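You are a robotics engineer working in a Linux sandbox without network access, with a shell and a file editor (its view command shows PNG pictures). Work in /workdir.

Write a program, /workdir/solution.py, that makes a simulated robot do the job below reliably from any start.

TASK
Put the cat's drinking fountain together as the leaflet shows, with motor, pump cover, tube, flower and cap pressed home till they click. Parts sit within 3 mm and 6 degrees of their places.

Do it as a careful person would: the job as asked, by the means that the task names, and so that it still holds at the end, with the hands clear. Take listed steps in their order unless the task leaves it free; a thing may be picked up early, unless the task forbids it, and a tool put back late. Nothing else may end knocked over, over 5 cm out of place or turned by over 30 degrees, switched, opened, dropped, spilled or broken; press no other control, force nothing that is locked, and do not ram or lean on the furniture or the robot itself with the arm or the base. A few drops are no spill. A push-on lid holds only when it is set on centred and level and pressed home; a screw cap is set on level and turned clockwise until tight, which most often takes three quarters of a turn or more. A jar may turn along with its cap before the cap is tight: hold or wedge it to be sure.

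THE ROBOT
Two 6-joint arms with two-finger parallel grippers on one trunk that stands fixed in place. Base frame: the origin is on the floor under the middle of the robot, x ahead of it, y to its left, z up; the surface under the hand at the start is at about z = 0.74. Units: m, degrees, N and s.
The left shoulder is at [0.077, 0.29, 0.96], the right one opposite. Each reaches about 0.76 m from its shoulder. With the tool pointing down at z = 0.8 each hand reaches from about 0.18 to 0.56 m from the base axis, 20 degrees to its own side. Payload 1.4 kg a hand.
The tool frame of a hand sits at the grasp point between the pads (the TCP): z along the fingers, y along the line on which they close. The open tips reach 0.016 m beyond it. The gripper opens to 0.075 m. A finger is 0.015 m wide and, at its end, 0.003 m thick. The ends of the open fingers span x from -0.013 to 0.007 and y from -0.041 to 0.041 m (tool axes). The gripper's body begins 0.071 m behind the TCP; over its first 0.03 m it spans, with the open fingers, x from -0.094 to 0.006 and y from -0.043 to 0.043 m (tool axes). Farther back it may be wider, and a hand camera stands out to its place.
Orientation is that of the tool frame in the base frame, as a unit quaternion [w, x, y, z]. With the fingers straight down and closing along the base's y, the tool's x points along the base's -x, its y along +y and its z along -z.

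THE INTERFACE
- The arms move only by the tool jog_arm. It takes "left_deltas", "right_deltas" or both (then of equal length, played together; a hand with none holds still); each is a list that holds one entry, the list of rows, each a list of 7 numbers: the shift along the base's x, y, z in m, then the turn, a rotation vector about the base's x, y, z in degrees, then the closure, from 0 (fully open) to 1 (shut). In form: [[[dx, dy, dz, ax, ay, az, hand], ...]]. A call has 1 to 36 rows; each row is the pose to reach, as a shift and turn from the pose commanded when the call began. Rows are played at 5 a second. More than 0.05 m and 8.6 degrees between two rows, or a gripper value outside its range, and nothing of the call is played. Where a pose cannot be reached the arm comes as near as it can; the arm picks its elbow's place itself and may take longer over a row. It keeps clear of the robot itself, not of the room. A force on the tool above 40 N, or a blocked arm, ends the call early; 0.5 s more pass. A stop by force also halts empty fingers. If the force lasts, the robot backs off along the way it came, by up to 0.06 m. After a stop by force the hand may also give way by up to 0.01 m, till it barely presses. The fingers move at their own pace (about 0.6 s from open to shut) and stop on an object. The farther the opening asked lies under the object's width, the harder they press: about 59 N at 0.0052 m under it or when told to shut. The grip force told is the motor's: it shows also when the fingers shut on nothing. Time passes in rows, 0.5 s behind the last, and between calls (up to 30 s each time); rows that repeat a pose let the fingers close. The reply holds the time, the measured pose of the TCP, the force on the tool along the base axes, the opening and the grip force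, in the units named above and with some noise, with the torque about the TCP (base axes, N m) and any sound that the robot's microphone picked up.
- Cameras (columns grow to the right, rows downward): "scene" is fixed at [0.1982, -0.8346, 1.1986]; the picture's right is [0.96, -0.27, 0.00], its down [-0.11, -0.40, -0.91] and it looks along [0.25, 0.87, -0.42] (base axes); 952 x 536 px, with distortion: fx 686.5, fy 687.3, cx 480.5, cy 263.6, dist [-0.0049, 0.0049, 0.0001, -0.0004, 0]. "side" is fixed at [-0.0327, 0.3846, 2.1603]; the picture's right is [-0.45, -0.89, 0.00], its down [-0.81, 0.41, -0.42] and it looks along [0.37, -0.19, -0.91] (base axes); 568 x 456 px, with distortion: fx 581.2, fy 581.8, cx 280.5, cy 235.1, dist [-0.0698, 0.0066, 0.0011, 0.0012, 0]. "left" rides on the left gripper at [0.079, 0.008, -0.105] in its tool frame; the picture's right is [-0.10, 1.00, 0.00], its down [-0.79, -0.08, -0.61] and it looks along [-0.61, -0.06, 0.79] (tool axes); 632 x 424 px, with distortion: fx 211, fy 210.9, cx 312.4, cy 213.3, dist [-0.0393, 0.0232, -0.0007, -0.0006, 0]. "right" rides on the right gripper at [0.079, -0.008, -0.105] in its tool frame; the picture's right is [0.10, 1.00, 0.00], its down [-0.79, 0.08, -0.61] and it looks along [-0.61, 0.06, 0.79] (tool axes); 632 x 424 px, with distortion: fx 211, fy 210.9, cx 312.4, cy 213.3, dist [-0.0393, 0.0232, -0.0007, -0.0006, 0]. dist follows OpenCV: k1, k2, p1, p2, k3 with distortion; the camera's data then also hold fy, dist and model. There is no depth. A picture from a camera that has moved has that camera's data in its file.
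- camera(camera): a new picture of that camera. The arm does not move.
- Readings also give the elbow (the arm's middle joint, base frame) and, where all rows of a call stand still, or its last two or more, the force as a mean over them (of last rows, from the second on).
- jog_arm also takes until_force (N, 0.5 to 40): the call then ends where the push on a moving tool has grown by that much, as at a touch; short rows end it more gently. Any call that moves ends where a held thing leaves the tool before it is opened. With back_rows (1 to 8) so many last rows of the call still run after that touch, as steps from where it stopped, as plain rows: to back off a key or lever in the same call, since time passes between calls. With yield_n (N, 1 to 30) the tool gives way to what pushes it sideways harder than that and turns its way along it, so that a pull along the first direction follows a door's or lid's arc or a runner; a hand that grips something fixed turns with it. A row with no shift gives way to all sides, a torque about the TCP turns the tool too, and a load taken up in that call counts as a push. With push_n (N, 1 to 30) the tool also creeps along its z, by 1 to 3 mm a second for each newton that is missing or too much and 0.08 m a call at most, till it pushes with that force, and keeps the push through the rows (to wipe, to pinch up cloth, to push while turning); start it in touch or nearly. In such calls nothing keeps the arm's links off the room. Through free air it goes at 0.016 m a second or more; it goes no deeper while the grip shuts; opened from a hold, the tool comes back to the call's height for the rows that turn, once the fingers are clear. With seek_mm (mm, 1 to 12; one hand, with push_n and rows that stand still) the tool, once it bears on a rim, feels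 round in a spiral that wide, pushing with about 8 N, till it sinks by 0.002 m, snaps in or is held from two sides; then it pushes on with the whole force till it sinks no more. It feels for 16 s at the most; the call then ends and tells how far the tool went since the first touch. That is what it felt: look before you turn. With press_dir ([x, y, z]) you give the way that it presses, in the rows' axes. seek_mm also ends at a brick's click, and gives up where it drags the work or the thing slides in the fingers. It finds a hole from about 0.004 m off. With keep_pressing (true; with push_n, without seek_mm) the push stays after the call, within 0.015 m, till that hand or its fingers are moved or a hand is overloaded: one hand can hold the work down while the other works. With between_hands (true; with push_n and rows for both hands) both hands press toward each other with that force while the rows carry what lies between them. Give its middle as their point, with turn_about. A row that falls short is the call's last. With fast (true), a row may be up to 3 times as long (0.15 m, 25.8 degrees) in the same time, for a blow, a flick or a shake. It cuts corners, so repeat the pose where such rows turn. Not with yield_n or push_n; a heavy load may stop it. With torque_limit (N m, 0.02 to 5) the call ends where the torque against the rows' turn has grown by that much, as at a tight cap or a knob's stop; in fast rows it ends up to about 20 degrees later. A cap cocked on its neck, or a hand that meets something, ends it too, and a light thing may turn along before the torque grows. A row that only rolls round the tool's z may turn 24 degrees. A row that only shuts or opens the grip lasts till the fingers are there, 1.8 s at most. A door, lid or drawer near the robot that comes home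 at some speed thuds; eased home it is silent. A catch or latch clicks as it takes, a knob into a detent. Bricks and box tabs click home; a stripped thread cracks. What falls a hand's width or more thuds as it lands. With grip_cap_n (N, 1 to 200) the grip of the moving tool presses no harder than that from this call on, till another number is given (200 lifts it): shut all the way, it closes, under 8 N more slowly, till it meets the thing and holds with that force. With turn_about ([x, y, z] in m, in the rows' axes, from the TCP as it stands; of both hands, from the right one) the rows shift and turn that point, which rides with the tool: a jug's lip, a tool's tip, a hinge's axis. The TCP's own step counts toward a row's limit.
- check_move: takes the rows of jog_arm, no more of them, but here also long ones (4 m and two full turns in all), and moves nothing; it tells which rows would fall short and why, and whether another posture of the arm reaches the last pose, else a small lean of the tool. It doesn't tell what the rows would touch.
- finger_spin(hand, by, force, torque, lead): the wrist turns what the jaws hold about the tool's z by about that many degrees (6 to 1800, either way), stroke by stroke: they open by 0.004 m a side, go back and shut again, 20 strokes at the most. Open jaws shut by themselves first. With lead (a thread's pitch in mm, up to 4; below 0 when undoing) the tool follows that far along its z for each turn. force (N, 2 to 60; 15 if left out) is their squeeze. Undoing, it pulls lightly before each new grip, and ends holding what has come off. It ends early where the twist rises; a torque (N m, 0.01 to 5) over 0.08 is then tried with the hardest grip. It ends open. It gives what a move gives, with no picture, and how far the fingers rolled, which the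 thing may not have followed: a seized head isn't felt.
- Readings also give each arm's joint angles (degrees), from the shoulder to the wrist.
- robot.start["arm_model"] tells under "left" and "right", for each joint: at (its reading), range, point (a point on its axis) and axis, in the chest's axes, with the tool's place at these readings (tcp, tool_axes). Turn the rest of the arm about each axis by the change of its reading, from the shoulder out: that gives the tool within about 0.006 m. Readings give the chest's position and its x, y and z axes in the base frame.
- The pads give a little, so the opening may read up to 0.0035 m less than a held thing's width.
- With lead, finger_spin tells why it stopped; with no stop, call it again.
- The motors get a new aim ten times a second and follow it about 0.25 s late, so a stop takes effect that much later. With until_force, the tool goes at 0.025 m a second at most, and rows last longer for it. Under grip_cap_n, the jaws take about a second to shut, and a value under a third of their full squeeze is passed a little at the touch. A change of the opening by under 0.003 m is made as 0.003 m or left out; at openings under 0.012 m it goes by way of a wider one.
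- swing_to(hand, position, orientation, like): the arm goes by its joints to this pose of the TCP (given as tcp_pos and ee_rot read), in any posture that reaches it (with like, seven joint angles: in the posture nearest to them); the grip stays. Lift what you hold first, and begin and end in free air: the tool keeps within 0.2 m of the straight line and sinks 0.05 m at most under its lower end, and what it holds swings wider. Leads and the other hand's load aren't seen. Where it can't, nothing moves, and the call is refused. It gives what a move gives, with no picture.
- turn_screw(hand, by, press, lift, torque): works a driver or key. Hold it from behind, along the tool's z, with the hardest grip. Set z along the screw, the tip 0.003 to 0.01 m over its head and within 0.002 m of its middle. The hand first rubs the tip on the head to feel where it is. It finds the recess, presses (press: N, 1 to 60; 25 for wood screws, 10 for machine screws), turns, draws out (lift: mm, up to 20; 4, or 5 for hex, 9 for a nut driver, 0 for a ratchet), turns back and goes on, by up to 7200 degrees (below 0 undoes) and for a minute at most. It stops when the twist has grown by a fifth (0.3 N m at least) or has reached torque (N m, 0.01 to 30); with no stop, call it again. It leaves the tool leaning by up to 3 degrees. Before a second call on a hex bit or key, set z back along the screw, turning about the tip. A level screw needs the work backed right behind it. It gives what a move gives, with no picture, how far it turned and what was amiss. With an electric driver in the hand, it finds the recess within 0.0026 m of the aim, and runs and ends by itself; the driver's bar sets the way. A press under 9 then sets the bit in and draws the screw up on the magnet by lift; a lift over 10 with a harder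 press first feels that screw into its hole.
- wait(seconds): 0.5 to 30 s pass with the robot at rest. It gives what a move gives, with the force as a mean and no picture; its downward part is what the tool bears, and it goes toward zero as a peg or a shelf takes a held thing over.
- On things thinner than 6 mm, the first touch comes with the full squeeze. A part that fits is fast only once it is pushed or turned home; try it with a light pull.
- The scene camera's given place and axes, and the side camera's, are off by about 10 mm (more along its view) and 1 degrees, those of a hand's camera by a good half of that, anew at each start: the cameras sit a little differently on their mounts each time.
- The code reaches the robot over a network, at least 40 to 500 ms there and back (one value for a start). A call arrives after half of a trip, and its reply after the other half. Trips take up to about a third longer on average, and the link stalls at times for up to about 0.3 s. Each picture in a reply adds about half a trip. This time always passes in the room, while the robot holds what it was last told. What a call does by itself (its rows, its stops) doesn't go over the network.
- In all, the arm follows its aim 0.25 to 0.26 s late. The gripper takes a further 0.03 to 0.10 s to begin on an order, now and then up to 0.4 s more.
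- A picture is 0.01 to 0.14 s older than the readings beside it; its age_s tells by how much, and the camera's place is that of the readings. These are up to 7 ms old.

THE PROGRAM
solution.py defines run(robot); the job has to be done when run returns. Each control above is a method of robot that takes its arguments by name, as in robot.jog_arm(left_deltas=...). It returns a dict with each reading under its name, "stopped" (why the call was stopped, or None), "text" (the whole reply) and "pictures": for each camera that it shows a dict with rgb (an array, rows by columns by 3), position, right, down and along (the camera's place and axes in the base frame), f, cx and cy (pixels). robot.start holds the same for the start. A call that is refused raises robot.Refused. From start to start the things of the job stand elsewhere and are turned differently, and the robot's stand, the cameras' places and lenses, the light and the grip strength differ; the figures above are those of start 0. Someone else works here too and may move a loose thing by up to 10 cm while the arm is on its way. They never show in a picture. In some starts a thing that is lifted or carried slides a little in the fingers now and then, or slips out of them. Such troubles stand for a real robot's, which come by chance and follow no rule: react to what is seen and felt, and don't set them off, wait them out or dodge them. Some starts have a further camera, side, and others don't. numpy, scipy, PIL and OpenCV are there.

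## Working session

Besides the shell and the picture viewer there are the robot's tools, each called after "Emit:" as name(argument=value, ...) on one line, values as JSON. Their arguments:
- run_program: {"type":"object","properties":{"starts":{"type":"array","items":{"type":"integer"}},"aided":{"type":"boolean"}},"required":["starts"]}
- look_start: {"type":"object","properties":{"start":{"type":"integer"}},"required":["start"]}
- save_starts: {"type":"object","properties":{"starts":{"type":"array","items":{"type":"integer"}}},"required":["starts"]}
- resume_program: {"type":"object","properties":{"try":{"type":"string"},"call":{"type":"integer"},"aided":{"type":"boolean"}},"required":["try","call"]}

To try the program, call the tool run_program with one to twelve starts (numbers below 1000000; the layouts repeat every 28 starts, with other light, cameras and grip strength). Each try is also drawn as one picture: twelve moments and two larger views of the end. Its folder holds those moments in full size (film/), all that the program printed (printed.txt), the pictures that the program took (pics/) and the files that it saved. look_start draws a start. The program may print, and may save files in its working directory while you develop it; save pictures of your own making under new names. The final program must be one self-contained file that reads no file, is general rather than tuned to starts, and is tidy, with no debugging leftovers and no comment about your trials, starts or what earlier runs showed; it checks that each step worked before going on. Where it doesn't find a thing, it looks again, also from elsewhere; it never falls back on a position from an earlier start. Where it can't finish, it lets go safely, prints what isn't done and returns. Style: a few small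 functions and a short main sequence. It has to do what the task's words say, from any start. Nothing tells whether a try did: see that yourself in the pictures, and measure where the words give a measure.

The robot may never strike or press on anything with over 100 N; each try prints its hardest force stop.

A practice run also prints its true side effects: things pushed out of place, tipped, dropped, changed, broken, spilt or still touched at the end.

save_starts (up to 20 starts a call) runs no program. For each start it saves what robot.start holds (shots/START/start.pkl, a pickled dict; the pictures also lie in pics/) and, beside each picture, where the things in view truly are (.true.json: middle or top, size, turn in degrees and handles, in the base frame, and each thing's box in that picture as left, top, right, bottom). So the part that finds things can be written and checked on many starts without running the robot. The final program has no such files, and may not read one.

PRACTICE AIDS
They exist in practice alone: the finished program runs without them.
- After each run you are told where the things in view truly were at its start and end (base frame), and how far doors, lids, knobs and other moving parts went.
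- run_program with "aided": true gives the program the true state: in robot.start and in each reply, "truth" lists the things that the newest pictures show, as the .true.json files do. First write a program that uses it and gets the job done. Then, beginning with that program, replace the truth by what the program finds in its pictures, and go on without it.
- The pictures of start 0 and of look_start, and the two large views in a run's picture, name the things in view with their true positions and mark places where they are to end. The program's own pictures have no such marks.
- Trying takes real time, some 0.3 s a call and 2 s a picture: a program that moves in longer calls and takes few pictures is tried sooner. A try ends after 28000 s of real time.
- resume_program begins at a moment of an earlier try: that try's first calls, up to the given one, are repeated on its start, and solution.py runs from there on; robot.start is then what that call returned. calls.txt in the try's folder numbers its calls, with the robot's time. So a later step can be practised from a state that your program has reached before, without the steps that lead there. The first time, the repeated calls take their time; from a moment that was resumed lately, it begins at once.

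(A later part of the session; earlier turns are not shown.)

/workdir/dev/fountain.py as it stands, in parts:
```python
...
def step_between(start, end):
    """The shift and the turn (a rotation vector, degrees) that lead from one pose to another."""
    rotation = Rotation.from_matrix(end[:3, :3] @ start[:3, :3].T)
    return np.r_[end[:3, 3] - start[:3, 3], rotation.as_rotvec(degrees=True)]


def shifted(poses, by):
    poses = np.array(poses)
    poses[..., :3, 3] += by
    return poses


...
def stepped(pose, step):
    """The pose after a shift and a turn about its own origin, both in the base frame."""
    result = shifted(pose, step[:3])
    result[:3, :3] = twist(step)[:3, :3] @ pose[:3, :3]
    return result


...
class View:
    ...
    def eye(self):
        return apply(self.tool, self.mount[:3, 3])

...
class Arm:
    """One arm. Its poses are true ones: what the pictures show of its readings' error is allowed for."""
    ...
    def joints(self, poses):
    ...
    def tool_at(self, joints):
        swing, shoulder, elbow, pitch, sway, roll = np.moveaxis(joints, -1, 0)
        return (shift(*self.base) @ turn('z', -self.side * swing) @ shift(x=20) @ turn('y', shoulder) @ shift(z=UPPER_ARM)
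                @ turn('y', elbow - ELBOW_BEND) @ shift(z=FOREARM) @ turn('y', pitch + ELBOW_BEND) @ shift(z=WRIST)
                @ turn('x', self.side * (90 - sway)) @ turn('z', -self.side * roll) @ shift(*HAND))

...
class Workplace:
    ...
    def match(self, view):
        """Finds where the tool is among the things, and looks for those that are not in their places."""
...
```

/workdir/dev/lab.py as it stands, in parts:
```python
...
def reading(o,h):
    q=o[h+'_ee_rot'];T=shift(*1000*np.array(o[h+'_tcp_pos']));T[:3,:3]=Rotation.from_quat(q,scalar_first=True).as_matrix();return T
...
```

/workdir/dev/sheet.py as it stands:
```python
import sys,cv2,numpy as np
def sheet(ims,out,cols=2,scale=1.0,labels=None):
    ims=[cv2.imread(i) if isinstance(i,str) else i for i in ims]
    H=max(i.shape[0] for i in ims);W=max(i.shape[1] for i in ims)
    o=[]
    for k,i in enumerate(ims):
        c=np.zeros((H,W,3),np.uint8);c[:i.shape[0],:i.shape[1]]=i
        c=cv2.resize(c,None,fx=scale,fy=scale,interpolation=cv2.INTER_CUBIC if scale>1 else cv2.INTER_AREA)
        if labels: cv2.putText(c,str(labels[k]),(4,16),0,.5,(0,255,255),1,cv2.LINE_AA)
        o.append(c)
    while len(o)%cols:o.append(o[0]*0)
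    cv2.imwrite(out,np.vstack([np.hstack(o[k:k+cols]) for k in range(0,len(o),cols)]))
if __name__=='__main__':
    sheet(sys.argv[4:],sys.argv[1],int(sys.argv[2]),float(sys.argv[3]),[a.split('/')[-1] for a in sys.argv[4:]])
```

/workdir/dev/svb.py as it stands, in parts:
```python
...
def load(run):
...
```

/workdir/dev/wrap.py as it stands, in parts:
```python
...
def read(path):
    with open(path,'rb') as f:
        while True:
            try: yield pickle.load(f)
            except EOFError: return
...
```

```bash
cd /workdir/dev; cat > pr5.py <<'E'
from lab import *
import wrap
A={h:Arm(types.SimpleNamespace(start={}),h) for h in('left','right')}
def jac(a,T):
    q=a.joints(T);return np.array([step_between(a.tool_at(q),a.tool_at(q+.01*w))/.01 for w in np.eye(6)]).T
out=[]
for run in sys.argv[1:]:
  C={}
  for n,(name,kw,o) in enumerate(wrap.read('../runs/%s/log.pkl'%run)):
    if n==0:C={h:reading(o,h) for h in A}
    if name!='jog_arm':continue
    h='left' if 'left_deltas' in kw else 'right';d=np.array(kw[h+'_deltas'][0][-1][:6])*[1000,1000,1000,1,1,1]
    C[h]=stepped(C[h],d);T=reading(o,h);a=A[h]
    F=np.array(o.get(h+'_mean force') or o[h+'_ft_force']);M=np.array(o[h+'_wrist_torque']);J=jac(a,T)
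    tau=J[:3].T@F/1000*57.3+J[3:].T@M
    out.append(dict(run=run,n=n,h=h,dq=a.joints(C[h])-a.joints(T),tau=tau,F=F,M=M,T=T,C=C[h],q=a.joints(T),stop=o['stopped']))
pickle.dump(out,open('cmd.pkl','wb'))
for r in out:
    if r['run']==sys.argv[1] and (r['n']%60<2 or 955<r['n']<975):print(r['n'],r['h'][0],step_between(r['T'],r['C']),r['dq'],np.array2string(r['tau'],precision=2),r['F'])
E
python pr5.py 026_start21 026_start27 026_start55 026_start37 | cut -c1-170
```

```text
1 r [-0.2  0.5  0.4  0.3 -0.1 -0.2] [-0.1 -0.  -0.1  0.1 -0.3  0. ] [ 0.    0.22  0.67  0.4   0.01 -0.03] [-1.8  0.7 -1. ]
61 r [-0.7  0.8 -0.2 -0.1  0.2 -0.2] [ 0.1  0.2 -0.3  0.3  0.1  0.3] [-0.17  0.09  0.15  0.1   0.07 -0.01] [-0.3 -0.5 -0. ]
121 l [ 0.5 -0.3  0.8 -0.2  0.1  0.1] [-0.1  0.1 -0.3  0.2 -0.1  0.2] [-0.14  0.12 -0.13 -0.19  0.05  0.  ] [ 0.9 -0.4 -0.5]
180 l [-1.4  1.4 -1.7  0.2  0.2  0.1] [-0.  -0.2  0.7 -0.3  0.1  0. ] [ 0.03 -0.64 -0.44 -0.15 -0.03  0.03] [ 0.2 -0.3  1.1]
240 l [-1.5  0.2 -1.8 -0.1 -0.   0.2] [ 0.  -0.4  1.2 -0.9  0.1  0.2] [-0.05 -0.52 -0.48 -0.26  0.03 -0.  ] [ 0.9 -0.2  0.7]
241 l [-1.5  0.1 -1.7 -0.1 -0.   0.2] [ 0.  -0.4  1.1 -0.8  0.1  0.2] [-0.02 -0.34 -0.3  -0.17 -0.02  0.  ] [ 0.5 -0.1  0.4]
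300 r [-0.4  0.2 -1.   0.   0.   0.1] [ 0.   0.1  0.1 -0.2 -0.  -0. ] [ 0.04  0.21  0.43  0.36 -0.04  0.01] [-1.3 -0.7  0.1]
301 r [-0.2 -0.2 -1.8 -0.   0.1  0.1] [-0.   0.2 -0.1 -0.  -0.1 -0.1] [ 0.06 -0.11 -0.07 -0.01 -0.02 -0.01] [0.1 0.1 0.2]
361 l [ 0.5 -0.5  0.2  0.  -0.1  0. ] [ 0.   0.1 -0.3  0.1  0.1  0. ] [ 0.2   0.55  0.73  0.54 -0.04  0.02] [-2.   1.1 -0.7]
420 r [-1.  -0.1 -1.  -0.   0.1  0.1] [ 0.  -0.1  0.4 -0.2 -0.1 -0.1] [ 0.14  0.58  1.16  0.99 -0.04  0.05] [-3.6 -1.6  0. ]
421 r [ 0.3  0.3  0.9  0.1 -0.4  0. ] [ 0.1 -0.4  0.6 -0.5  0.1 -0. ] [-0.13 -0.42 -0.75 -0.61  0.08 -0.08] [2.3 0.9 0.1]
481 l [ 0.9 -0.2 -1.3 -0.4  0.1 -0. ] [-0.1  0.2 -0.1 -0.2 -0.4 -0.1] [ 0.16  0.26  0.41  0.32 -0.02  0.04] [-1.3  0.5 -0.1]
541 l [ 1.4 -0.2 -7.2  0.5 -0.4 -0. ] [ 0.2  0.8  0.1 -0.9  0.7 -0.1] [-0.27 -3.61 -1.16  0.65 -0.13  0.12] [-3.1  2.7  8.4]
600 l [ 0.9  0.2 -1.3  0.3  0.   0.2] [ 0.1  0.5 -0.7  0.3  0.4  0.1] [ 0.04 -0.37 -0.25 -0.08 -0.01 -0.01] [ 0.2 -0.1  0.6]
661 l [-0.  -1.6 -0.8  0.1 -0.   0. ] [ 0.2  0.4 -0.6  0.2  0.2  0.2] [ 0.19  0.36  0.59  0.46 -0.04 -0.01] [-1.7  0.8 -0.3]
720 r [ 0.4 -1.   1.3  0.2 -0.2  0.1] [-0.2 -0.3  0.2 -0.1 -0.2 -0.3] [ 0.02  0.07 -0.38 -0.39 -0.04 -0.06] [ 1.6  0.7 -0.6]
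721 r [-1.3 -1.3  0.5  0.  -0.   0.1] [-0.1 -0.5  0.7 -0.2 -0.1 -0.1] [ 0.07  0.67  0.8   0.44 -0.02  0.08] [-1.6 -0.5 -1. ]
780 r [ 0.  -0.6  1.2 -0.2 -0.2 -0. ] [-0.  -0.4  0.6 -0.4  0.2 -0.1] [-0.06 -0.15 -0.74 -0.81  0.06 -0.03] [ 4.2  0.7 -1. ]
840 r [ 0.3  0.4  1.8  0.4 -0.6 -0.1] [ 0.  -0.9  1.4 -1.2  0.   0.2] [-0.04  0.52 -0.07 -0.41 -0.   -0.04] [ 1.8  0.8 -1.2]
901 r [ 0.5  1.6  2.   0.6 -0.7  0.1] [ 0.1 -0.7  1.1 -1.2 -0.2  0.1] [-0.17  1.74  1.83  0.99  0.05 -0.  ] [-3.1 -2.1 -2.8]
956 r [-1.8 -2.  -0.8 -0.1  0.2  0.2] [-0.1 -0.5  1.  -0.3 -0.1 -0.3] [-0.04 -0.44 -0.14  0.08  0.04  0.04] [-0.6 -0.3  0.9]
957 r [-1.2 -1.3  1.1  0.  -0.   0.2] [-0.1 -0.6  0.8 -0.2 -0.1 -0.2] [ 0.06  0.47  0.73  0.58 -0.03  0.03] [-2.1 -0.9 -0.7]
959 r [-1.5 -1.1 -0.7  0.1  0.1 -0.1] [-0.1 -0.6  1.2 -0.5 -0.1  0.1] [-0.14  0.55  0.91  0.8   0.04  0.01] [-2.8 -1.7 -0.9]
960 r [-1.9 -0.8 -0.2  0.  -0.1 -0.1] [ 0.  -1.1  2.  -1.   0.1  0.1] [ 0.02  0.5   0.77  0.67 -0.    0.  ] [-2.3 -1.2 -0.8]
962 r [-1.1 -0.3  1.1  0.2 -0.3 -0.2] [ 0.  -1.   1.6 -1.   0.   0.2] [-0.06 -0.12 -0.43 -0.44  0.04  0.05] [1.8 0.9 0.2]
964 r [-1.3 -0.   0.7 -0.1 -0.1 -0. ] [ 0.1 -0.5  0.7 -0.3  0.1  0.1] [ 0.1  -0.2  -0.57 -0.55 -0.02 -0.01] [2.  1.2 0.1]
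966 r [-1.9 -0.8 -0.6 -0.1 -0.1 -0. ] [ 0.  -0.8  1.5 -0.8  0.1  0. ] [-0.1   0.29  0.54  0.46  0.02  0.02] [-1.5 -1.  -0.3]
967 r [-0.7 -0.   0.4  0.1 -0.3 -0. ] [ 0.  -0.7  1.2 -0.8  0.1  0. ] [ 0.02 -0.43 -0.65 -0.49 -0.01 -0.02] [1.8 0.9 0.6]
968 r [-1.  -0.3 -0.7  0.1 -0.2  0. ] [ 0.  -0.6  1.3 -0.9  0.   0. ] [-0.16 -0.45 -0.55 -0.39  0.05 -0.  ] [1.3 0.4 0.6]
969 r [-1.6 -0.4 -1.1 -0.1 -0.1 -0. ] [ 0.1 -0.6  1.3 -0.8  0.1  0.1] [-0.03 -1.22 -0.55  0.06 -0.    0.04] [-0.9 -0.5  2.4]
970 r [-1.5 -0.9 -3.2 -0.1  0.  -0. ] [ 0.  -0.5  1.6 -1.1  0.1  0. ] [-0.11 -2.   -1.05 -0.04  0.03  0.  ] [-0.6 -0.5  4. ]
971 r [-5.5 -2.6 -5.1 -0.5  0.7 -0.1] [ 0.1 -0.7  2.2 -0.6  0.1  0.1] [-0.01 -3.51 -2.45 -0.73 -0.    0.01] [1.3 0.7 6.8]
972 r [-7.1 -4.2 -6.9 -0.9  1.5 -0.1] [-0.  -0.2  1.5  0.4  0.2  0.1] [-0.08 -4.41 -3.12 -0.98 -0.01  0.01] [1.6 0.7 8.4]
973 r [-8.4 -5.1 -8.7 -1.   1.8 -0.1] [-0.1 -0.1  1.8  0.5  0.1  0.1] [-0.14 -5.76 -3.61 -0.74  0.06 -0.03] [ 0.2 -0.2 11.4]
974 r [-10.6  -6.2 -10.7  -1.3   2.5  -0.1] [-0.1  0.   1.7  1.   0.   0.1] [-0.23 -6.22 -3.88 -0.77  0.07 -0.04] [ 0.1 -0.5 12.4]
1020 r [-25.6 -14.  -28.5  -3.6   6.5  -0.2] [-0.   1.5  2.1  3.9  0.2  0.1] [  0.05 -14.35  -8.    -1.11   0.01   0.  ] [-5.6 -2.8 29.2]
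1021 r [-28.9 -14.9 -30.1  -3.9   7.3  -0.1] [0.  1.5 2.1 4.6 0.1 0.1] [  0.04 -14.7   -8.06  -1.04   0.01  -0.01] [-6.4 -3.2 30.2]
1080 r [-1.8 -0.7 -0.7 -0.   0.   0.1] [ 0.  -0.6  1.3 -0.6 -0.1 -0.1] [-0.12 -0.33 -0.25 -0.1   0.05  0.02] [ 0.3 -0.   0.6]
1081 r [-3.6 -1.4 -2.1 -0.2  0.5  0.1] [ 0.  -0.6  1.5 -0.3 -0.  -0.1] [-0.11 -2.26 -1.9  -0.9   0.    0.02] [2.5 1.1 4. ]
1140 r [-0.4 -1.7  0.7 -0.   0.2 -0. ] [-0.2 -0.1 -0.   0.3 -0.1 -0.1] [-0.05  0.6   0.71  0.51  0.01  0.03] [-1.7 -0.9 -1. ]
1200 r [-23.2 -13.5 -25.8  -3.2   6.3  -0.2] [-0.2  1.4  1.7  4.  -0.1  0.1] [ -0.15 -11.74  -6.57  -0.86   0.06  -0.02] [-4.2 -2.5 23.8]
1201 r [-23.7 -13.3 -26.4  -3.2   6.4  -0.2] [-0.1  1.5  1.7  4.  -0.1  0.1] [ -0.13 -12.37  -6.89  -0.9    0.05  -0.01] [-4.6 -2.7 25.1]
1260 r [-6.4 -5.5 -6.8 -0.8  1.6 -0.1] [-0.2 -0.2  1.5  0.5 -0.1 -0.1] [-0.1  -4.44 -3.25 -1.16  0.03 -0.01] [2.4 1.1 8.2]
1261 r [-7.6 -6.1 -8.7 -1.1  2.  -0.1] [-0.2  0.1  1.3  0.9  0.1 -0.1] [-0.27 -4.75 -3.35 -1.04  0.09 -0.03] [2.  0.5 9.1]
1320 r [-0.1 -3.6 -1.6 -0.2  0.2 -0.2] [-0.3 -0.4  1.  -0.4  0.1 -0.1] [-0.07  0.42  0.6   0.52  0.04 -0.  ] [-1.7 -1.  -0.7]
1380 r [ -9.2  -7.2 -19.8  -1.5   2.8  -0.1] [-0.2  1.   2.   0.2 -0.1 -0.2] [  0.11 -10.22  -5.12   0.03  -0.03  -0.  ] [-5.3 -2.6 20.8]
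1381 r [ -5.   -5.4 -11.   -0.9   1.7  -0.1] [-0.3  0.4  1.3  0.2  0.  -0.1] [-0.05 -4.56 -1.81  0.54  0.02 -0.01] [-4.3 -2.4  9.5]
```

```bash
cd /workdir/dev; python pr5.py 026_start21 026_start27 026_start55 026_start37 026_start44 026_start26 026_start29 026_start42 >/dev/null; cat > pr6.py <<'E'
import pickle,numpy as np,matplotlib
R=pickle.load(open('cmd.pkl','rb'))
import cv2
im=np.full((640,1280,3),255,np.uint8)
last={}
for r in R:
    k=r['run'],r['h'];r['mv']=r['q']-last.get(k,r['q']);last[k]=r['q']
for p,(j,sx,sy) in enumerate(((1,50,10),(2,40,15),(3,28,55),(4,40,100),(0,60,50),(5,60,300))):
    ox,oy=213+426*(p%3),160+320*(p//3)
    cv2.line(im,(ox-200,oy),(ox+200,oy),(0,0,0));cv2.line(im,(ox,oy-150),(ox,oy+150),(0,0,0));cv2.putText(im,'j%d'%j,(ox-200,oy-130),0,.6,(0,0,0))
    for t in range(-5,6):cv2.line(im,(ox+t*sx,oy-3),(ox+t*sx,oy+3),(0,0,0));cv2.line(im,(ox-3,oy+t*sy),(ox+3,oy+t*sy),(0,0,0))
    for r in R:
        x,y=r['dq'][j]*sx,r['tau'][j]*sy
        if abs(x)<210 and abs(y)<160:cv2.circle(im,(int(ox+x),int(oy-y)),1,((0,0,255) if r['mv'][j]>0 else (255,0,0)) if r['F'][2]<5 else ((0,160,255) if r['mv'][j]>0 else (0,150,0)),-1)
cv2.imwrite('../v/a.png',im)
E
sed -i 's/,matplotlib//' pr6.py; python pr6.py
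```

```text
(no output)
```

View /workdir/v/a.png

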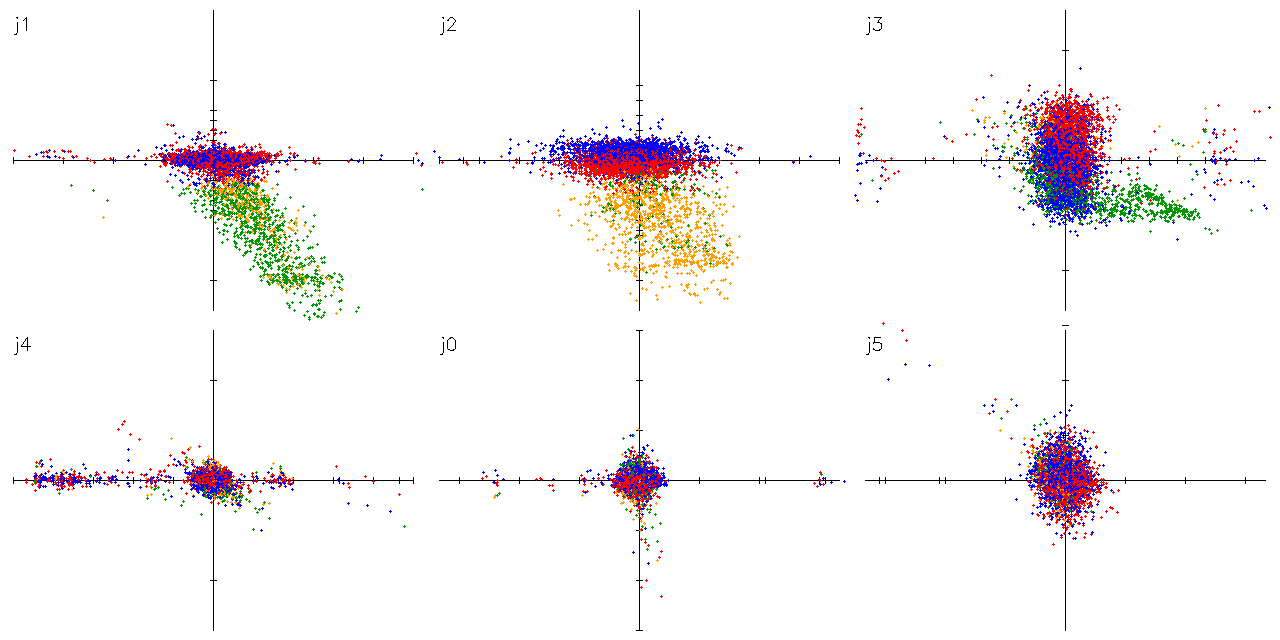

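```bash
cd /workdir/dev; cat > pr7.py <<'E'
from lab import *
R=pickle.load(open('press.pkl','rb'));E={}
for r in R:E.setdefault((r['run'],r['ep'],r['kind']),[]).append(r)
A={h:Arm(types.SimpleNamespace(start={}),h) for h in('left','right')}
rows=[]
for e,((run,ep,kind),rs) in enumerate(E.items()):
    if kind.endswith('*') or rs[0]['F'][2]>3:continue
    arm=A[rs[0]['h']];C=rs[0]['T'];o=rs[0]['out']
    for a,b in zip(rs,rs[1:]):
        if b['n']!=a['n']+1:break
        C=shifted(C,b['d']);T=b['T']
        if b['F'][2]<6 or b['F'][2]<a['F'][2]+.5:continue
        dq=arm.joints(C)-arm.joints(T);v=T[:3,:3]@np.array([44,0,256.3])/1000;lever,L=v@o,-v[2]
        rows.append((b['F']@o,np.radians(dq[3])/L,-b['F'][2]*lever/L,b['F'][2],1,b['M']@np.cross([0,0,1],o),int(run[:3]),lever))
X=np.array(rows);print(len(X))
for cols in((1,2,3,4),(1,2,4)):
    k,*_=np.linalg.lstsq(X[:,cols],X[:,0],rcond=None);print(cols,np.array2string(k,precision=3),(X[:,0]-X[:,cols]@k).std())
y=X[:,0]-X[:,2]
for cols in((1,3,4),(1,4)):
    k,*_=np.linalg.lstsq(X[:,cols],y,rcond=None);print('fixed',cols,np.array2string(k,precision=3),(y-X[:,cols]@k).std())
y=X[:,0]-X[:,2]-X[:,5]/.25
for cols in((1,3,4),(1,4)):
    k,*_=np.linalg.lstsq(X[:,cols],y,rcond=None);print('fixed+M',cols,np.array2string(k,precision=3),(y-X[:,cols]@k).std())
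E
python pr7.py; cat > pr8.py <<'E'
import pickle,numpy as np
R=pickle.load(open('cmd.pkl','rb'))
p={}
for r in R:
    k=r['run'],r['h']
    if abs(r['dq'][4])<3 and abs(r['dq'][0])<1 and abs(r['tau'][4])>.17:print(r['run'],r['n'],r['dq'].round(1),r['tau'].round(2),r['F'],r['M'])
E
python pr8.py | head -40
```

```text
969
(1, 2, 3, 4) [-1.281  0.512 -0.13   3.763] 0.694037107669766
(1, 2, 4) [5.595 1.013 2.642] 0.8812028682071613
fixed (1, 3, 4) [ 6.745 -0.051  3.366] 0.8104509102930374
fixed (1, 4) [5.327 2.622] 0.8813838534330426
fixed+M (1, 3, 4) [ 9.317 -0.07   3.297] 0.734478265873745
fixed+M (1, 4) [7.365 2.271] 0.8757576266449238
026_start21 88 [ 0.2 -0.2 -0.1  0.4 -0.7 -1.2] [-0.5  -0.84 -1.82 -1.02  0.2   0.27] [4.36 1.18 0.23] [ 0.05  0.   -0.28]
026_start21 89 [ 0.4 -0.3  0.   0.3 -0.8 -1. ] [-1.43 -0.49 -1.2  -0.59  0.27  0.23] [ 4.2  -1.35  0.27] [ 0.26  0.29 -0.17]
026_start21 90 [ 0.1 -0.2  0.   0.2 -1.  -1.3] [-0.44 -0.19 -0.74 -0.45  0.21  0.22] [ 2.17  0.46 -0.45] [ 0.01 -0.03 -0.27]
026_start21 229 [ 0.   1.5  0.8  3.1  0.5 -0.3] [ -0.06 -10.57  -5.55  -0.93  -0.22   0.04] [-2.42  1.97 20.66] [0.17 0.16 0.  ]
026_start21 231 [-0.1  1.9  0.7  3.8  0.7 -0.2] [ -0.11 -11.58  -6.06  -1.07  -0.29   0.06] [-2.81  2.42 22.71] [ 0.13  0.19 -0.01]
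026_start21 232 [-0.   1.7  1.   3.8  1.1 -0.5] [ -0.43 -12.43  -6.25  -1.03  -0.29   0.07] [-3.89  3.94 24.53] [0.   0.08 0.  ]
026_start21 321 [-0.1  0.2 -0.7  0.7  0.  -0.3] [-0.34  0.52  0.21 -0.06  0.21  0.03] [ 0.24  0.7  -1.35] [0.01 0.02 0.03]
026_start21 333 [ 0.   0.5 -0.3 -0.1 -0.1 -0.4] [ 0.47 -0.5   0.17  0.34 -0.18 -0.05] [-0.96 -1.24  2.1 ] [ 0.06  0.04 -0.02]
026_start21 334 [ 0.1  0.5 -0.2 -0.7  0.6 -0.2] [ 0.21 -0.8   0.21  0.49 -0.25 -0.07] [-1.9  -0.76  3.24] [0.07 0.05 0.  ]
026_start21 335 [ 0.   0.6 -0.3 -0.8  1.2 -0.4] [-0.09 -1.49 -0.35  0.43 -0.51  0.01] [-0.75  0.12  4.62] [0.08 0.08 0.01]
026_start21 336 [ 0.   0.2 -0.1 -0.6  1.2 -0.3] [-0.34 -0.81 -0.44  0.09 -0.28  0.06] [0.43 0.95 2.07] [ 0.    0.05 -0.02]
026_start21 501 [ 0.1  1.1 -0.3 -0.7  0.7 -0.3] [-0.59 -6.24 -3.55 -0.6  -0.17 -0.07] [ 0.64  0.94 11.95] [ 0.02 -0.07 -0.02]
026_start21 514 [ 0.2  0.6 -0.3 -0.4  0.6  0. ] [-0.38 -4.2  -2.75 -0.73 -0.17 -0.06] [ 2.25 -0.56  7.7 ] [ 0.03  0.13 -0.04]
026_start21 515 [ 0.2  1.  -0.3 -0.6  0.7 -0.1] [-0.58 -5.25 -2.42  0.12 -0.17  0.06] [-1.6   2.38 10.92] [ 0.   -0.02  0.  ]
026_start21 516 [ 0.2  1.1  0.1 -1.1  0.8 -0.1] [-0.96 -8.03 -4.07 -0.23 -0.2   0.04] [-0.96  2.72 16.08] [ 0.01 -0.08  0.03]
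026_start21 537 [ 0.1  1.   0.1 -1.1  0.6  0.1] [ 0.   -4.5  -1.47  0.78 -0.22  0.1 ] [-4.08  2.84 10.39] [ 0.11 -0.02 -0.07]
026_start21 538 [ 0.1  1.1  0.2 -1.4  0.7 -0.1] [-0.27 -5.79 -1.96  0.93 -0.21  0.13] [-4.76  3.88 13.27] [ 0.14 -0.03 -0.06]
026_start21 543 [ 0.2  1.3  0.3 -1.7  0.9 -0.1] [-0.65 -9.27 -4.69 -0.19 -0.22  0.02] [-1.06  2.22 18.84] [ 0.23 -0.01 -0.03]
026_start21 544 [ 0.3  1.7  0.1 -1.8  1.2 -0.2] [ -0.68 -10.78  -5.16   0.11  -0.29   0.08] [-2.38  3.19 22.47] [ 0.31  0.03 -0.04]
026_start21 545 [ 0.3  2.   0.1 -2.2  1.3 -0.2] [ -1.23 -12.15  -5.73   0.23  -0.22   0.11] [-2.52  4.5  25.52] [ 0.35  0.08 -0.04]
026_start21 546 [ 0.4  2.1  0.6 -2.8  1.4 -0.2] [ -0.86 -12.8   -5.54   0.78  -0.38   0.17] [-5.    5.43 27.64] [ 0.38  0.06 -0.09]
026_start21 547 [ 0.3  2.1  0.5 -3.1  1.4 -0.5] [ -1.61 -13.6   -5.96   0.74  -0.23   0.11] [-4.11  6.65 29.32] [ 0.37  0.1  -0.14]
026_start21 548 [ 0.3  1.1  0.2 -1.3  1.3 -0.4] [-0.47 -6.03 -2.1   0.9  -0.25  0.19] [-4.56  4.08 13.74] [ 0.09  0.01 -0.01]
026_start21 646 [ 0.2  0.2 -0.2  0.1 -0.   0.2] [-0.3  -0.34 -1.02 -0.65  0.2  -0.08] [2.1 2.3 1.4] [ 0.01 -0.03 -0.03]
026_start21 793 [-0.1  0.2  0.7 -0.4  0.2  0. ] [-0.19 -3.   -0.81  0.4  -0.22  0.08] [-4.09 -2.16  6.98] [-0.1   0.03  0.02]
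026_start21 868 [-0.1 -0.2  0.9 -1.1  0.5 -0.1] [-0.11 -0.9   0.21  0.71 -0.24  0.09] [-2.97 -1.9   2.56] [0.24 0.13 0.05]
026_start21 869 [-0.1 -0.2  1.1 -1.4  0.7 -0.4] [-0.79 -3.   -1.78 -0.24 -0.25  0.08] [ 0.82 -1.37  6.14] [0.38 0.31 0.05]
026_start21 871 [-0.1 -0.3  0.8 -0.8  0.7 -0.4] [-0.12 -0.28  0.5   0.69 -0.23  0.11] [-2.6  -1.66  1.27] [0.23 0.14 0.02]
026_start21 878 [ 0.1 -0.1  0.9 -1.1  0.6 -0.4] [-0.92 -3.25 -2.   -0.34 -0.19  0.05] [ 1.29 -1.46  6.59] [0.36 0.33 0.07]
026_start21 885 [ 0.  -0.1  0.8 -0.9  0.6 -0.4] [-0.82 -2.89 -1.96 -0.46 -0.22 -0.01] [ 2.13 -0.92  5.82] [0.34 0.41 0.13]
026_start21 903 [ 0.  -0.8  0.5 -1.1 -0.5  0.4] [-0.59  2.6   2.1   0.83  0.17 -0.06] [-1.64 -2.26 -4.69] [ 0.04 -0.01  0.05]
026_start21 904 [ 0.  -0.8  0.5 -1.2 -0.6  0.3] [-1.2   3.47  2.23  0.54  0.3  -0.04] [ 0.6  -2.26 -6.68] [0.08 0.09 0.  ]
026_start21 905 [ 0.  -0.8  0.5 -1.4 -0.7  0.3] [-1.    3.47  2.52  0.81  0.27 -0.05] [-0.91 -2.69 -6.54] [ 0.09 -0.01  0.02]
026_start21 907 [ 0.1 -0.5  1.  -2.3 -0.8  0.2] [-0.56 -0.53 -0.25  0.01  0.17 -0.05] [ 0.22 -1.12  1.11] [0.   0.   0.01]
026_start21 909 [ 0.1 -0.4  1.  -2.4 -0.9  0.2] [-0.5  -0.3   0.03  0.2   0.18 -0.03] [-0.37 -1.26  0.86] [-0.04  0.02 -0.01]
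026_start21 911 [ 0.1 -0.1  0.2 -1.7 -0.7  0.1] [-0.51  0.96  1.4   0.97  0.17 -0.03] [-2.79 -2.67 -1.02] [-0.02  0.02  0.03]
026_start55 160 [-0.2  0.4 -0.5  0.6 -0.1 -0.1] [ 0.19 -0.58  0.69  0.73  0.2   0.06] [-4.59  0.61  2.22] [ 0.17 -0.42  0.02]
026_start55 231 [ 0.1  0.4 -0.6 -0.7  0.6  0.1] [-0.02 -0.55  0.21  0.48 -0.21 -0.01] [-0.9  -0.1   3.01] [0.04 0.01 0.03]
026_start55 232 [ 0.2  0.5 -0.6 -1.2  1.   0.1] [-0.1  -1.3  -0.18  0.67 -0.5  -0.01] [-0.1   0.47  5.6 ] [ 0.09  0.01 -0.03]
026_start55 331 [ 0.1  1.4 -0.7 -0.4  0.3 -0.2] [-0.59 -5.56 -2.6   0.38 -0.2   0.09] [-2.26  1.57 14.  ] [-0.13  0.02  0.01]Exception ignored on flushing sys.stdout:
BrokenPipeError: [Errno 32] Broken pipe
```

```bash
cd /workdir/dev; cat > lg.py <<'E'
import re,glob,numpy as np,sys
for d in sorted(glob.glob('../runs/%s_*'%sys.argv[1])):
    ctx='';top={}
    for l in open(d+'/trace.txt'):
        m=re.match(r'#(\d+) ([A-Z_]+) *(?:left|right)? *([a-z ]*)',l)
        if m and m.group(2) in('PICK','PRESS_ON'):k=m.group(3)[:5]
        if m and m.group(2) in('PICK','ENTER','PUT_DOWN','PRESS_ON','SLIDE_BASIN','DRAG'):ctx=m.group(2)[:3]+' '+(k if m.group(2)[:3] not in('SLI','DRA') else '')+' #'+m.group(1)
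        if m and m.group(2)=='SINK' and not ctx.endswith('+'):ctx+='+'
        m=re.match(r'#(\d+) +jog (.) steer +\[.*lag \[([^]]*)\]',l)
        if m:top[ctx]=max(top.get(ctx,0),np.hypot(*np.array(m.group(3).split(),float)[:2]))
    v=np.array([x for k,x in top.items() if not k.endswith('+')])
    print(d[8:],'free: median %.1f p90 %.1f'%(np.median(v),np.percentile(v,90)),'; '.join('%s %.0f'%kv for kv in top.items() if kv[1]>5.5))
E
python lg.py 026
```

```text
026_start21 free: median 1.3 p90 2.2 ENT dish #831+ 6
026_start26 free: median 1.2 p90 2.3 
026_start27 free: median 1.4 p90 2.2 PIC tube #190 35
026_start29 free: median 1.7 p90 2.6 
026_start37 free: median 1.9 p90 3.2 ENT cap #1004 7
026_start42 free: median 1.8 p90 3.2 ENT float #536 6; ENT flowe #851+ 11
026_start44 free: median 1.9 p90 2.8 PIC pump  #26 13; ENT flowe #786+ 12
026_start55 free: median 1.7 p90 2.7 ENT flowe #952+ 9
```

```bash
cd /workdir/dev; ./q 026_start21 855 925 120 | cut -c1-120
```

```text
#855 r steer [522.5 -53.3 897.4] L[-0.6 -0.3 2.8] F -1.6 w 27.4 e[0.7 -2.4 -1.2] f119.7/117 t0.3/1
#857 @l [0. -0. 0. 0. 0. 0.] basi 570/54
#857 watch e[0.1 -1.7 -1.4] f120.0/117 t0.2/1
#858 r steer [521.5 -53.1 897.4] L[0. -0.5 3.4] F -1.5 w 27.4 e[0.6 -3.6 -1.2] f119.7/117 t0.3/1
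#859 r steer [521.8 -53.6 898.2] L[0.4 -0.3 3.1] F -1.9 w 27.4 e[0.2 -2.1 -1.] f120.6/118 t0.2/1
#861 @l [0. 0. 0. 0. 0. 0.] basi 573/58
#861 watch e[-0.3 -1.8 -0.9] f120.5/118 t0.2/1
#861 SINK right 69.7 6
#862 r sink [522.4 -53.2 893.4] L[0.1 -1.1 0.9] F -0.8 w 27.4 e[0.4 -2.6 -1.2] f115.7/113 t0.0/1
#863 r sink [521.8 -53.3 886.2] L[0.7 -1. 1.2] F -1.0 w 27.4 e[-0. -2.6 -1.] f108.5/106 t0.2/1
#864 r sink [522.5 -54.2 880.1] L[-0. -0.2 0.3] F -1.0 w 27.4 e[-0.7 -1.7 -0.9] f102.4/100 t0.2/1
#865 r sink [521.8 -53.8 871.5] L[0.7 -0.5 1.9] F -1.2 w 27.4 e[0.1 -2.1 -0.3] f93.8/92 t0.2/1
#866 r sink [521.8 -53.8 866.4] L[0.7 -0.5 -0.] F -0.4 w 27.4 e[-0. -2.1 -0.2] f88.7/87 t0.1/1
#867 r sink [521.6 -53.9 859.6] L[0.9 -0.4 -0.2] F -0.7 w 27.4 e[0.1 -2. -0.4] f82.0/80 t0.2/1
#868 r sink [522.2 -52.9 855.2] L[0.3 -1.5 -2.1] F 2.6 w 27.4 e[-0.4 -2.2 -0.] f77.6/77 t0.6/0
#869 r sink [521.9 -51.9 853.2] L[0.6 -2.5 -3.6] F 6.1 w 27.4 e[-0.1 -3.3 1.] f75.6/74 t0.8/1
#870 r sink [522. -52.2 851.9] L[0.5 -2.2 -5.7] F 10.4 w 27.4 e[-0.2 -3. 1.3] f74.2/73 t1.1/2
#871 r unload [522.4 -52. 853.5] L[0.1 -2.4 -1.5] F 1.3 w 27.4 e[-0.6 -3.2 -0.3] f75.8/74 t0.9/2
#873 @l [0. -0. 0. -0. -0. 0.] basi 113/51
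#873 watch e[-2.7 4.2 0.8] f74.7/74 t1.1/2
#874 r enter [523.4 -57. 854.5] L[0.5 -1.7 0.5] F -2.1 w 27.4 e[-2.3 4.1 -0.1] f76.7/75 t0.9/1
#875 r steer [523.3 -56.5 855.3] L[0.2 -0.9 1.2] F -0.4 w 27.4 e[-2.3 3.9 0.1] f77.5/77 t0.2/0
#876 r steer [523.3 -56.4 855.4] L[-0.2 -0.3 1.7] F -2.0 w 27.4 e[-2.3 3.8 -0.] f77.6/77 t0.2/0
#876 SINK right 69.7 6
#877 r sink [523.1 -56. 854.8] L[-0. -0.7 -1.6] F 2.0 w 27.4 e[-2.1 4.4 0.6] f77.0/77 t0.2/0
#878 r sink [523.3 -55.6 853.1] L[-0.3 -1.1 -3.4] F 6.6 w 27.4 e[-2.4 3.8 1.2] f75.4/76 t0.3/1
#879 r sink [523.1 -55.6 851.1] L[0. -1.1 -4.8] F 7.8 w 27.6 e[-2.1 3.7 2.3] f73.3/73 t0.6/2
#880 r unload [523.2 -55.3 852.1] L[-0.1 -1.4 -1.5] F 1.2 w 27.6 e[-2.3 3.5 1.3] f74.3/73 t0.4/2
#882 @l [0. -0. -0. -0. -0. 0.] basi 167/69
#882 watch e[-3. 4.3 0.9] f74.7/73 t1.2/2
#883 r enter [523.3 -55.9 854.5] L[0.1 -1.2 0.2] F -0.8 w 27.4 e[-2.8 4.5 0.6] f77.0/76 t1.1/1
#884 r steer [523.4 -54.9 855.6] L[-0.5 -1.1 0.4] F -1.2 w 27.4 e[-2.9 4.8 0.6] f78.0/78 t0.5/0
#884 SINK right 69.7 6
#885 r sink [523.3 -54.6 854.6] L[-0.5 -1.4 -2.7] F 5.8 w 27.4 e[-2.9 4.4 0.5] f77.1/78 t0.2/0
#886 r sink [523.4 -54.5 853.4] L[-0.6 -1.5 -4.9] F 8.5 w 27.5 e[-3.1 4.3 1.8] f75.8/77 t0.3/1
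#887 r unload [523.6 -54.3 854.9] L[-0.7 -1.7 -1.7] F 1.7 w 27.5 e[-3.2 4.1 0.3] f77.3/77 t0.2/1
#889 @l [-0. -0. -0. -0. -0. -0.] basi 167/73
#889 watch e[-1.1 4.6 0.6] f77.0/77 t1.0/1
#890 r enter [521.8 -53.9 856.6] L[-0.4 -1.7 0.3] F -2.1 w 27.4 e[-0.9 4.7 0.6] f79.0/77 t1.0/1
#891 r steer [521.5 -53.8 856.9] L[-1.1 -0.9 1.1] F -1.7 w 27.4 e[-1.7 4.5 0.2] f79.4/78 t0.7/1
#892 r steer [520.6 -54.1 857.] L[-0.8 0.2 1.8] F -1.5 w 27.4 e[-0.8 4.7 0.2] f79.4/78 t0.5/1
#893 r steer [520.4 -53.8 857.1] L[-0.3 1.1 2.4] F -0.8 w 27.4 e[-0.7 4.5 0.] f79.5/78 t0.4/1
#894 r steer [521.2 -53.7 858.2] L[-0.6 1.8 1.9] F -1.1 w 27.4 e[-1.5 5.3 -0.1] f80.7/79 t0.3/1
#895 r steer [521. -53.3 858.4] L[-0.8 2. 1.2] F -1.8 w 27.4 e[-1.3 4.9 0.7] f80.9/79 t0.3/1
#895 SINK right 69.7 6
#896 r sink [521.4 -53.4 856.9] L[-1.2 2.2 -2.8] F 2.9 w 27.4 e[-0.8 5.1 1.2] f79.4/78 t0.4/2
#897 r sink [521. -53. 856.2] L[-0.8 1.8 -5.6] F 8.3 w 27.4 e[-0.3 4.7 1.9] f78.7/78 t0.3/1
#898 r unload [521. -52.7 856.6] L[-0.8 1.5 -1.4] F 0.6 w 27.4 e[-1.3 4.4 1.5] f79.1/78 t0.3/1
#900 @l [-0. 0. -0. -0. -0. 0.] basi 164/67
#900 watch e[-1. 3.6 0.5] f80.1/78 t0.4/1
#901 r enter [521. -52.2 858.3] L[-0.9 1.6 1.6] F -2.8 w 27.4 e[-1.1 3.8 -0.4] f81.0/78 t0.5/1
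#902 r steer [520.6 -51.9 858.7] L[-0.1 2.6 3.2] F -4.4 w 27.4 e[-0.7 3.5 -0.8] f81.4/78 t0.6/1
#903 r steer [520.7 -51.8 859.] L[0.5 3.5 4.5] F -4.7 w 27.4 e[-0.7 3.3 -1.1] f81.7/79 t0.5/1
#904 r steer [520.7 -51.6 859.5] L[1.2 4.1 5.3] F -6.7 w 27.4 e[-0.7 3.1 -1.6] f82.2/79 t0.4/1
#905 r steer [520.7 -51.5 859.7] L[1.8 4.7 5.9] F -6.5 w 27.4 e[-0.7 3. -1.8] f82.4/79 t0.4/1
#906 r steer [520.9 -51.6 859.9] L[2.3 5.3 6.3] F -6.5 w 27.4 e[-0.9 3.1 -2.] f82.6/79 t0.5/1
#906 SINK right 69.7 6
#907 r sink [520.8 -51.9 858.4] L[2.3 5.6 1.4] F 1.1 w 27.4 e[0.1 3.4 -0.5] f81.1/78 t0.3/1
#908 r sink [521. -52.1 855.7] L[2.1 5.8 0.6] F 1.1 w 27.4 e[-0.1 3.6 0.1] f78.5/76 t0.3/1
#909 r sink [520.9 -51.8 852.8] L[2.2 5.5 -0.] F 0.9 w 27.4 e[-0. 3.3 0.] f75.6/73 t0.3/1
#910 r sink [520.8 -51.8 851.8] L[2.2 5.5 -2.5] F 7.8 w 27.4 e[0.1 3.2 0.] f74.6/73 t0.1/1
#911 r unload [520.7 -51.7 852.8] L[2.4 5.4 0.9] F -1.0 w 27.4 e[-0.9 3.1 -0.9] f75.5/73 t0.1/1
#913 @l [-0. 0. -0. 0. -0. -0.] basi 113/50
#913 watch e[-1.3 2.6 0.3] f74.3/73 t0.3/1
#913 RELEASE right 38
#914 r set_fingers [521.9 -53.8 851.3] L[1.8 7.2 1.1] F -0.1 w 38.3 e[-0.9 3.5 -1.5] f74.1/73 t0.2/0
#915 r release [526.1 -46.3 877.2] L[-2.6 -0.3 1.5] F -0.3 w 38.3 
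#916 @r [-0.2 1.1 1. 0.3 0.1 0.] basi 536/64
#916 seated dish off [-0.1 -0.1 -0.4] ([0.813, 0.848], 0, 12.0) 102.0 check 461/0.66 0.1 [-0. 0. 0. -0.2 -0.1 -0.1] due 
#916 NEXT_MOVE flower[555.2 -302.6 753.5] None
#916 plan right lean 25 r 491 joints [1. 49. 84. 25. 93. 5.] to [0. 0. 117.6] True
#916 PICK right flower[555.2 -302.6 753.5] [-4.5 1.2 37.]
#917 r travel [302.1 -412.4 970.9] L[0.1 -2.1 0.6] F 0.6 w 38.3 
#918 l travel [305.7 413.8 968.] L[-1. 0.2 2.] F 0.1 w 74.6 
#919 r travel [552.7 -303. 811.4] L[-2.1 0.9 0.7] F 0.1 w 38.3 
#920 r set_fingers [553.5 -302.6 810.9] L[-0.8 -0.4 0.5] F 0.0 w 27.5 
#921 @r [-3.6 0.8 3.4 -0. 0.3 0.5] basi 118/83
#922 r steer [549.7 -301.5 803.9] L[-0. -0. -1.2] F 0.8 w 27.5 
#923 @r [-1.2 -0.5 0.6 0. 0.2 0.2] basi 112/81
#924 r steer [550.9 -301.1 779.] L[-1.4 -0.3 -2.9] F 2.0 w 27.5 
#925 r steer [550.8 -301.4 778.6] L[-2.8 -0.2 -4.2] F 4.2 w 27.5 
```

```bash
cd /workdir/dev; ./q 026_start27 188 204 200; echo; ./q 026_start44 24 40 200
```

```text
#188 l set_fingers [497.8 204.4 785.6] L[0.8 0.6 -0.2] F 0.1 w 66.1 e[-1.1 -0.6 0.5] f14.2/15 t0.2/0
#189 l release [498.2 203.8 810.8] L[0.4 1.2 1.6] F -0.8 w 66.1 
#190 @l [-0. 0.4 -0.3 -0.2 0.2 -0.] basi 617/59
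#190 seated sleeve off [0. -0. -0.1] ([0.755, 0.787], 0, -17.0) 89.0 check 128/0.73 1.3 [1.4 0.4 -0.5 -0.6 -0.7 -0.] due 0
#190 NEXT_MOVE tube[424.5 517.7 751.5] None
#190 plan left lean -95 r 428 joints [-35. 44. 96. 37. 90. 97.] to [432.8 527. 754.3] False
#190 PICK left tube[424.5 517.7 751.5] [-11. 0. 54.6]
#192 l travel [435.9 504.2 812.] L[0.7 2. 0.5] F -0.1 w 66.1 
#193 l set_fingers [436.1 504.6 812.1] L[-0.1 -0.4 -0.1] F 0.0 w 34.2 
#194 follow tube [424.5 517.7 751.5] -> [419.2 523.8 751.6] True true off [1.8 -4.8 0.4]
#194 @l [-0.1 -2.4 -0.7 0.1 0. -0.1] 
#195 l steer [430.6 508.2 805.3] L[-19.5 28.6 -17.2] F -0.1 w 34.2 left hand out of reach, approached as far as the arm can: row 4 (row 4: joint 6 at its end (1 is at the shoulder); short by 0.001 m a
#195 TROUBLE Blocked the left hand met something
#195 NEXT_MOVE tube[419.2 523.8 751.6] None
#195 plan left lean -55 r 424 joints [-45. 51. 86. 51. 53. -107.] to [344. 312. 740.] False
#195 PICK left tube[419.2 523.8 751.6] [-9. 0. 64.1]
#197 l travel [406.1 548. 813.3] L[-20.8 26.9 -19.2] F 0.6 w 34.2 
#198 l set_fingers [406.1 548.1 813.3] L[0. -0.1 0.] F 0.3 w 34.2 
#199 @l [0. 0.2 -1.1 -0.1 0.1 -0.1] basi 209/61
#200 l steer [403.8 546.1 784.6] L[0.1 0.2 -0.7] F 1.0 w 34.2 
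#201 @l [-0. -0.1 0.3 -0.2 0.1 -0.1] basi 160/79
#202 l steer [403.2 545.7 757.] L[0.7 0.8 1.] F -0.1 w 34.2 
#203 @l [-0.1 0.3 0. -0. 0.2 -0.] basi 97/95 hold 512/66
#204 l set_fingers [404. 547. 757.8] L[-0.2 -0.2 0.2] F 0.2 w 17.1 

#25 r travel [497.8 -476.3 969.4] L[-2. 0.2 0.6] F -0.9 w 75.0 
#26 @l [-1.1 1.2 -1.3 -0.2 -0.5 -0.1] basi 297/75
#26 @l [-1.4 0.8 0.9 0.1 -0.4 -0.] basi 227/66 filt 145/69
#26 @l [0.4 0.3 0.2 0.1 -0.3 -0.] basi 377/77
#26 @l [1.8 -1.1 -2. -0.1 0. 0.] basi 571/75
#26 @l [0.3 -1.8 -0.6 0.2 0.2 0.] basi 583/83
#26 @l [0.3 -0.1 0.5 -0.1 0.2 0.1] 
#26 @r [0.7 2.3 -3.5 -0.1 -0.9 0.4] basi 203/88
#26 @r [-0.9 -3.6 0.4 -0.1 -0.2 -0.2] basi 126/92 filt 145/68
#26 @r [-1.8 -0.5 1.5 -0.1 -0.4 -0.] basi 369/76 filt 147/65
#26 @r [0.6 -0.2 -0.2 -0.2 0.1 -0.1] basi 473/72
#26 @r [-1.6 0.6 -1.1 -0.1 -0.4 -0.2] basi 346/83 filt 145/69
#26 @r [0.5 0.5 1. 0.2 -0.1 -0.] 
#26 map 16 [] basin[1. 2.] cover[1. -0.] float[1. -0.] tridge[1. 1.] flower[1. -1.] cap[0. 1.] sleeve[1. -1.] filter[1. 2.] dish[2. 0.] filter[2. 0.] tube[2. -0.] filter[0. 0.] filter[1. 1.] motor[1. 
#26 CLEAR basin[588.7 23.7 774.8] [-100. 20. 0.] 14
#26 NEXT_MOVE pump cover[432.6 9.3 757.] 
#26 plan right lean 5 r 483 joints [42. 63. 57. 53. 87. -32.] to [400. -500. 740.] False
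#26 PICK right pump cover[432.6 9.3 757.] [-0.2 -0.9 24.5]
#27 r travel [432.9 7.9 845.1] L[-0.5 0.5 1.] F 0.1 w 75.0 
#28 r set_fingers [432.5 8. 844.8] L[0.4 -0.1 0.4] F 0.2 w 55.9 
#29 @r [2.2 -2.3 -1.9 -0. -0.3 -0.1] basi 390/84
#30 r steer [430.9 7.4 789.6] L[1.7 0.5 0.3] F 0.2 w 55.9 
#31 @r [0.4 -0.2 -0.4 0.1 -0.2 -0.1] basi 245/83
#32 r steer [430.9 9.2 766.7] L[2.9 -0.2 -1.9] F 1.8 w 55.9 
#33 r steer [430.3 7.4 763.9] L[4.8 1. -1.3] F 1.0 w 55.9 
#34 r steer [430.6 7.3 764.1] L[6.3 2.2 -0.9] F 0.5 w 55.9 
#35 r steer [430.6 7.5 764.] L[7.9 3.2 -0.3] F 2.7 w 55.9 
#36 r steer [430.8 7.7 764.1] L[9.3 4.1 0.1] F 1.6 w 55.9 
#37 @r [-2.2 0.3 1.3 -0.3 -0.3 0.] basi 177/91
#38 r steer [428.9 7.3 765.7] L[12.4 4.9 -1.] F 1.8 w 55.7 
#38 TROUBLE Blocked the right hand met something
#38 CLEAR basin[590.6 26.4 774.6] [-110. 20. 0.] 14
#38 NEXT_MOVE pump cover[432.3 9.1 757.1] 
#38 plan left lean 10 r 471 joints [36. 59. 65. 50. 96. 34.] to [428. 508. 740.] False
#38 PICK left pump cover[432.3 9.1 757.1] [-1.9 0. 24.8]
#40 r travel [316. -411.9 968.2] L[1. 2.5 0.5] F -0.6 w 55.9 
```

```bash
cd /workdir/dev; cat tz.py | head -20; python - <<'E'
import wrap,numpy as np
last={}
for n,(name,kw,o) in enumerate(wrap.read('../runs/026_start44/log.pkl')):
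    if n>39:break
    for i,u in enumerate(o.get('truth') or []):
        c=np.round(1000*np.array(u['centre']))
        if n in(29,31,37,38) and np.hypot(c[0]-432,c[1]-8)<170:print(n,u['name'],c,u['yaw'],u['tilt'])
E
```

```text
import sys,wrap,numpy as np
run,a,b=sys.argv[1],int(sys.argv[2]),int(sys.argv[3]);names=sys.argv[4].split(',')
for n,(name,kw,o) in enumerate(wrap.read('/workdir/runs/%s/log.pkl'%run)):
    if n>b:break
    if n>=a:
        t=o.get('truth') or []
        s=' | '.join('%s %s t%s'%(u['name'][-6:],(1000*np.array(u['centre'])).round(1).tolist(),u['tilt']) for k in names for u in t if k in u['name'])
        h=[l for l in o['text'].split('\n') if 'heard' in l]
        hand='left' if 'left_deltas' in kw else 'right' if 'right_deltas' in kw else None
        f=(o.get(hand+'_mean force') or o.get(hand+'_ft_force'),o.get(hand+'_wrist_torque')) if hand else ''
        print(n,name[:3],s,f,*h)
29 fountain basin [590.  26. 775.] -125.0 0
29 carbon filter [436. -88. 748.] -175.0 0
29 pump cover [434.   9. 757.] -126.0 0
29 riser tube [410. 123. 752.] -107.0 94
31 fountain basin [590.  26. 775.] -125.0 0
31 carbon filter [436. -88. 748.] -175.0 0
31 pump cover [434.   9. 757.] -126.0 0
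31 riser tube [410. 123. 752.] -107.0 94
37 fountain basin [590.  26. 775.] -125.0 0
37 carbon filter [436. -88. 748.] -175.0 0
37 pump cover [434.   9. 757.] -126.0 0
37 riser tube [410. 123. 752.] -107.0 94
38 fountain basin [590.  26. 775.] -125.0 0
38 carbon filter [436. -88. 748.] -175.0 0
38 pump cover [434.   9. 757.] -126.0 0
38 riser tube [410. 123. 752.] -107.0 94
```

```bash
cd /workdir/dev; grep -n "cartridge" ../runs/026_start29/trace.txt | grep -v "@\|look" | cut -c1-150 | head -20; grep -n "cartridge\|TROUBLE" ../runs/026_start55/trace.txt | grep -v "@\|look" | cut -c1-150 | head -30
```

```text
94:#77 NEXT_MOVE  cartridge[ 449.6 -137.7  761.2] 
96:#77 PICK  right cartridge[ 449.6 -137.7  761.2] [-1.7 -1.  48.8]
516:#431 NEXT_MOVE  cartridge[ 401.2 -527.5  761. ] None
518:#431 PICK  right cartridge[ 401.2 -527.5  761. ] [-1.7 -1.  48.8]
655:#559 NEXT_MOVE  cartridge[ 470.9 -107.   772.4] None
657:#559 PICK  right cartridge[ 470.9 -107.   772.4] [-1.7 -1.  48.8]
842:#733 TROUBLE Trouble the cartridge does not go into its seat
857:#745 LOSE cartridge [ 428. -556.  761.] true off [2. 3. 0.]
866:#752 NEXT_MOVE  cartridge[ 426.6 -554.6  761. ] None
868:#752 PICK  right cartridge[ 426.6 -554.6  761. ] [-1.7  1.  48.8]
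914:#791 NEXT_MOVE  cartridge[ 469.1 -106.9  772.2] None
916:#791 PICK  right cartridge[ 469.1 -106.9  772.2] [-2.5  1.4 49. ]
968:#837  seated cartridge off [ 1.2 -0.1  0.3] ([0.748, 0.791], 1, 102.0) -89.0 check 18/1.00 0.6 [ 0.4 -0.1  0.2  0.4  0.6  0. ] due 0
344:#292 NEXT_MOVE  cartridge[478.2 -56.  761.2] None
346:#292 PICK  left cartridge[478.2 -56.  761.2] [-2.7  2.7 49.1]
356:#301 TROUBLE Trouble the left arm was stopped
359:#302 LOSE cartridge [477.2 -55.7 778.5] true off [  1.8  -0.3 -17.5]
366:#308 NEXT_MOVE  cartridge[476.9 -54.7 761. ] None
368:#308 PICK  left cartridge[476.9 -54.7 761. ] [-2.7  2.7 49.1]
535:#465 TROUBLE Trouble the cartridge does not go into its seat
547:#475 LOSE cartridge [400. 396. 761.] true off [ 0. -4.  1.]
554:#480 NEXT_MOVE  cartridge[396.5 395.6 761. ] None
556:#480 PICK  left cartridge[396.5 395.6 761. ] [-1.8 -0.5 48.8]
641:#558  seated cartridge off [-0.2  0.1  1.2] ([0.748, 0.791], 1, 124.0) 89.0 check 38/0.95 0.3 [-0.   0.3 -0.  -0.   0.3  0. ] due 0
```

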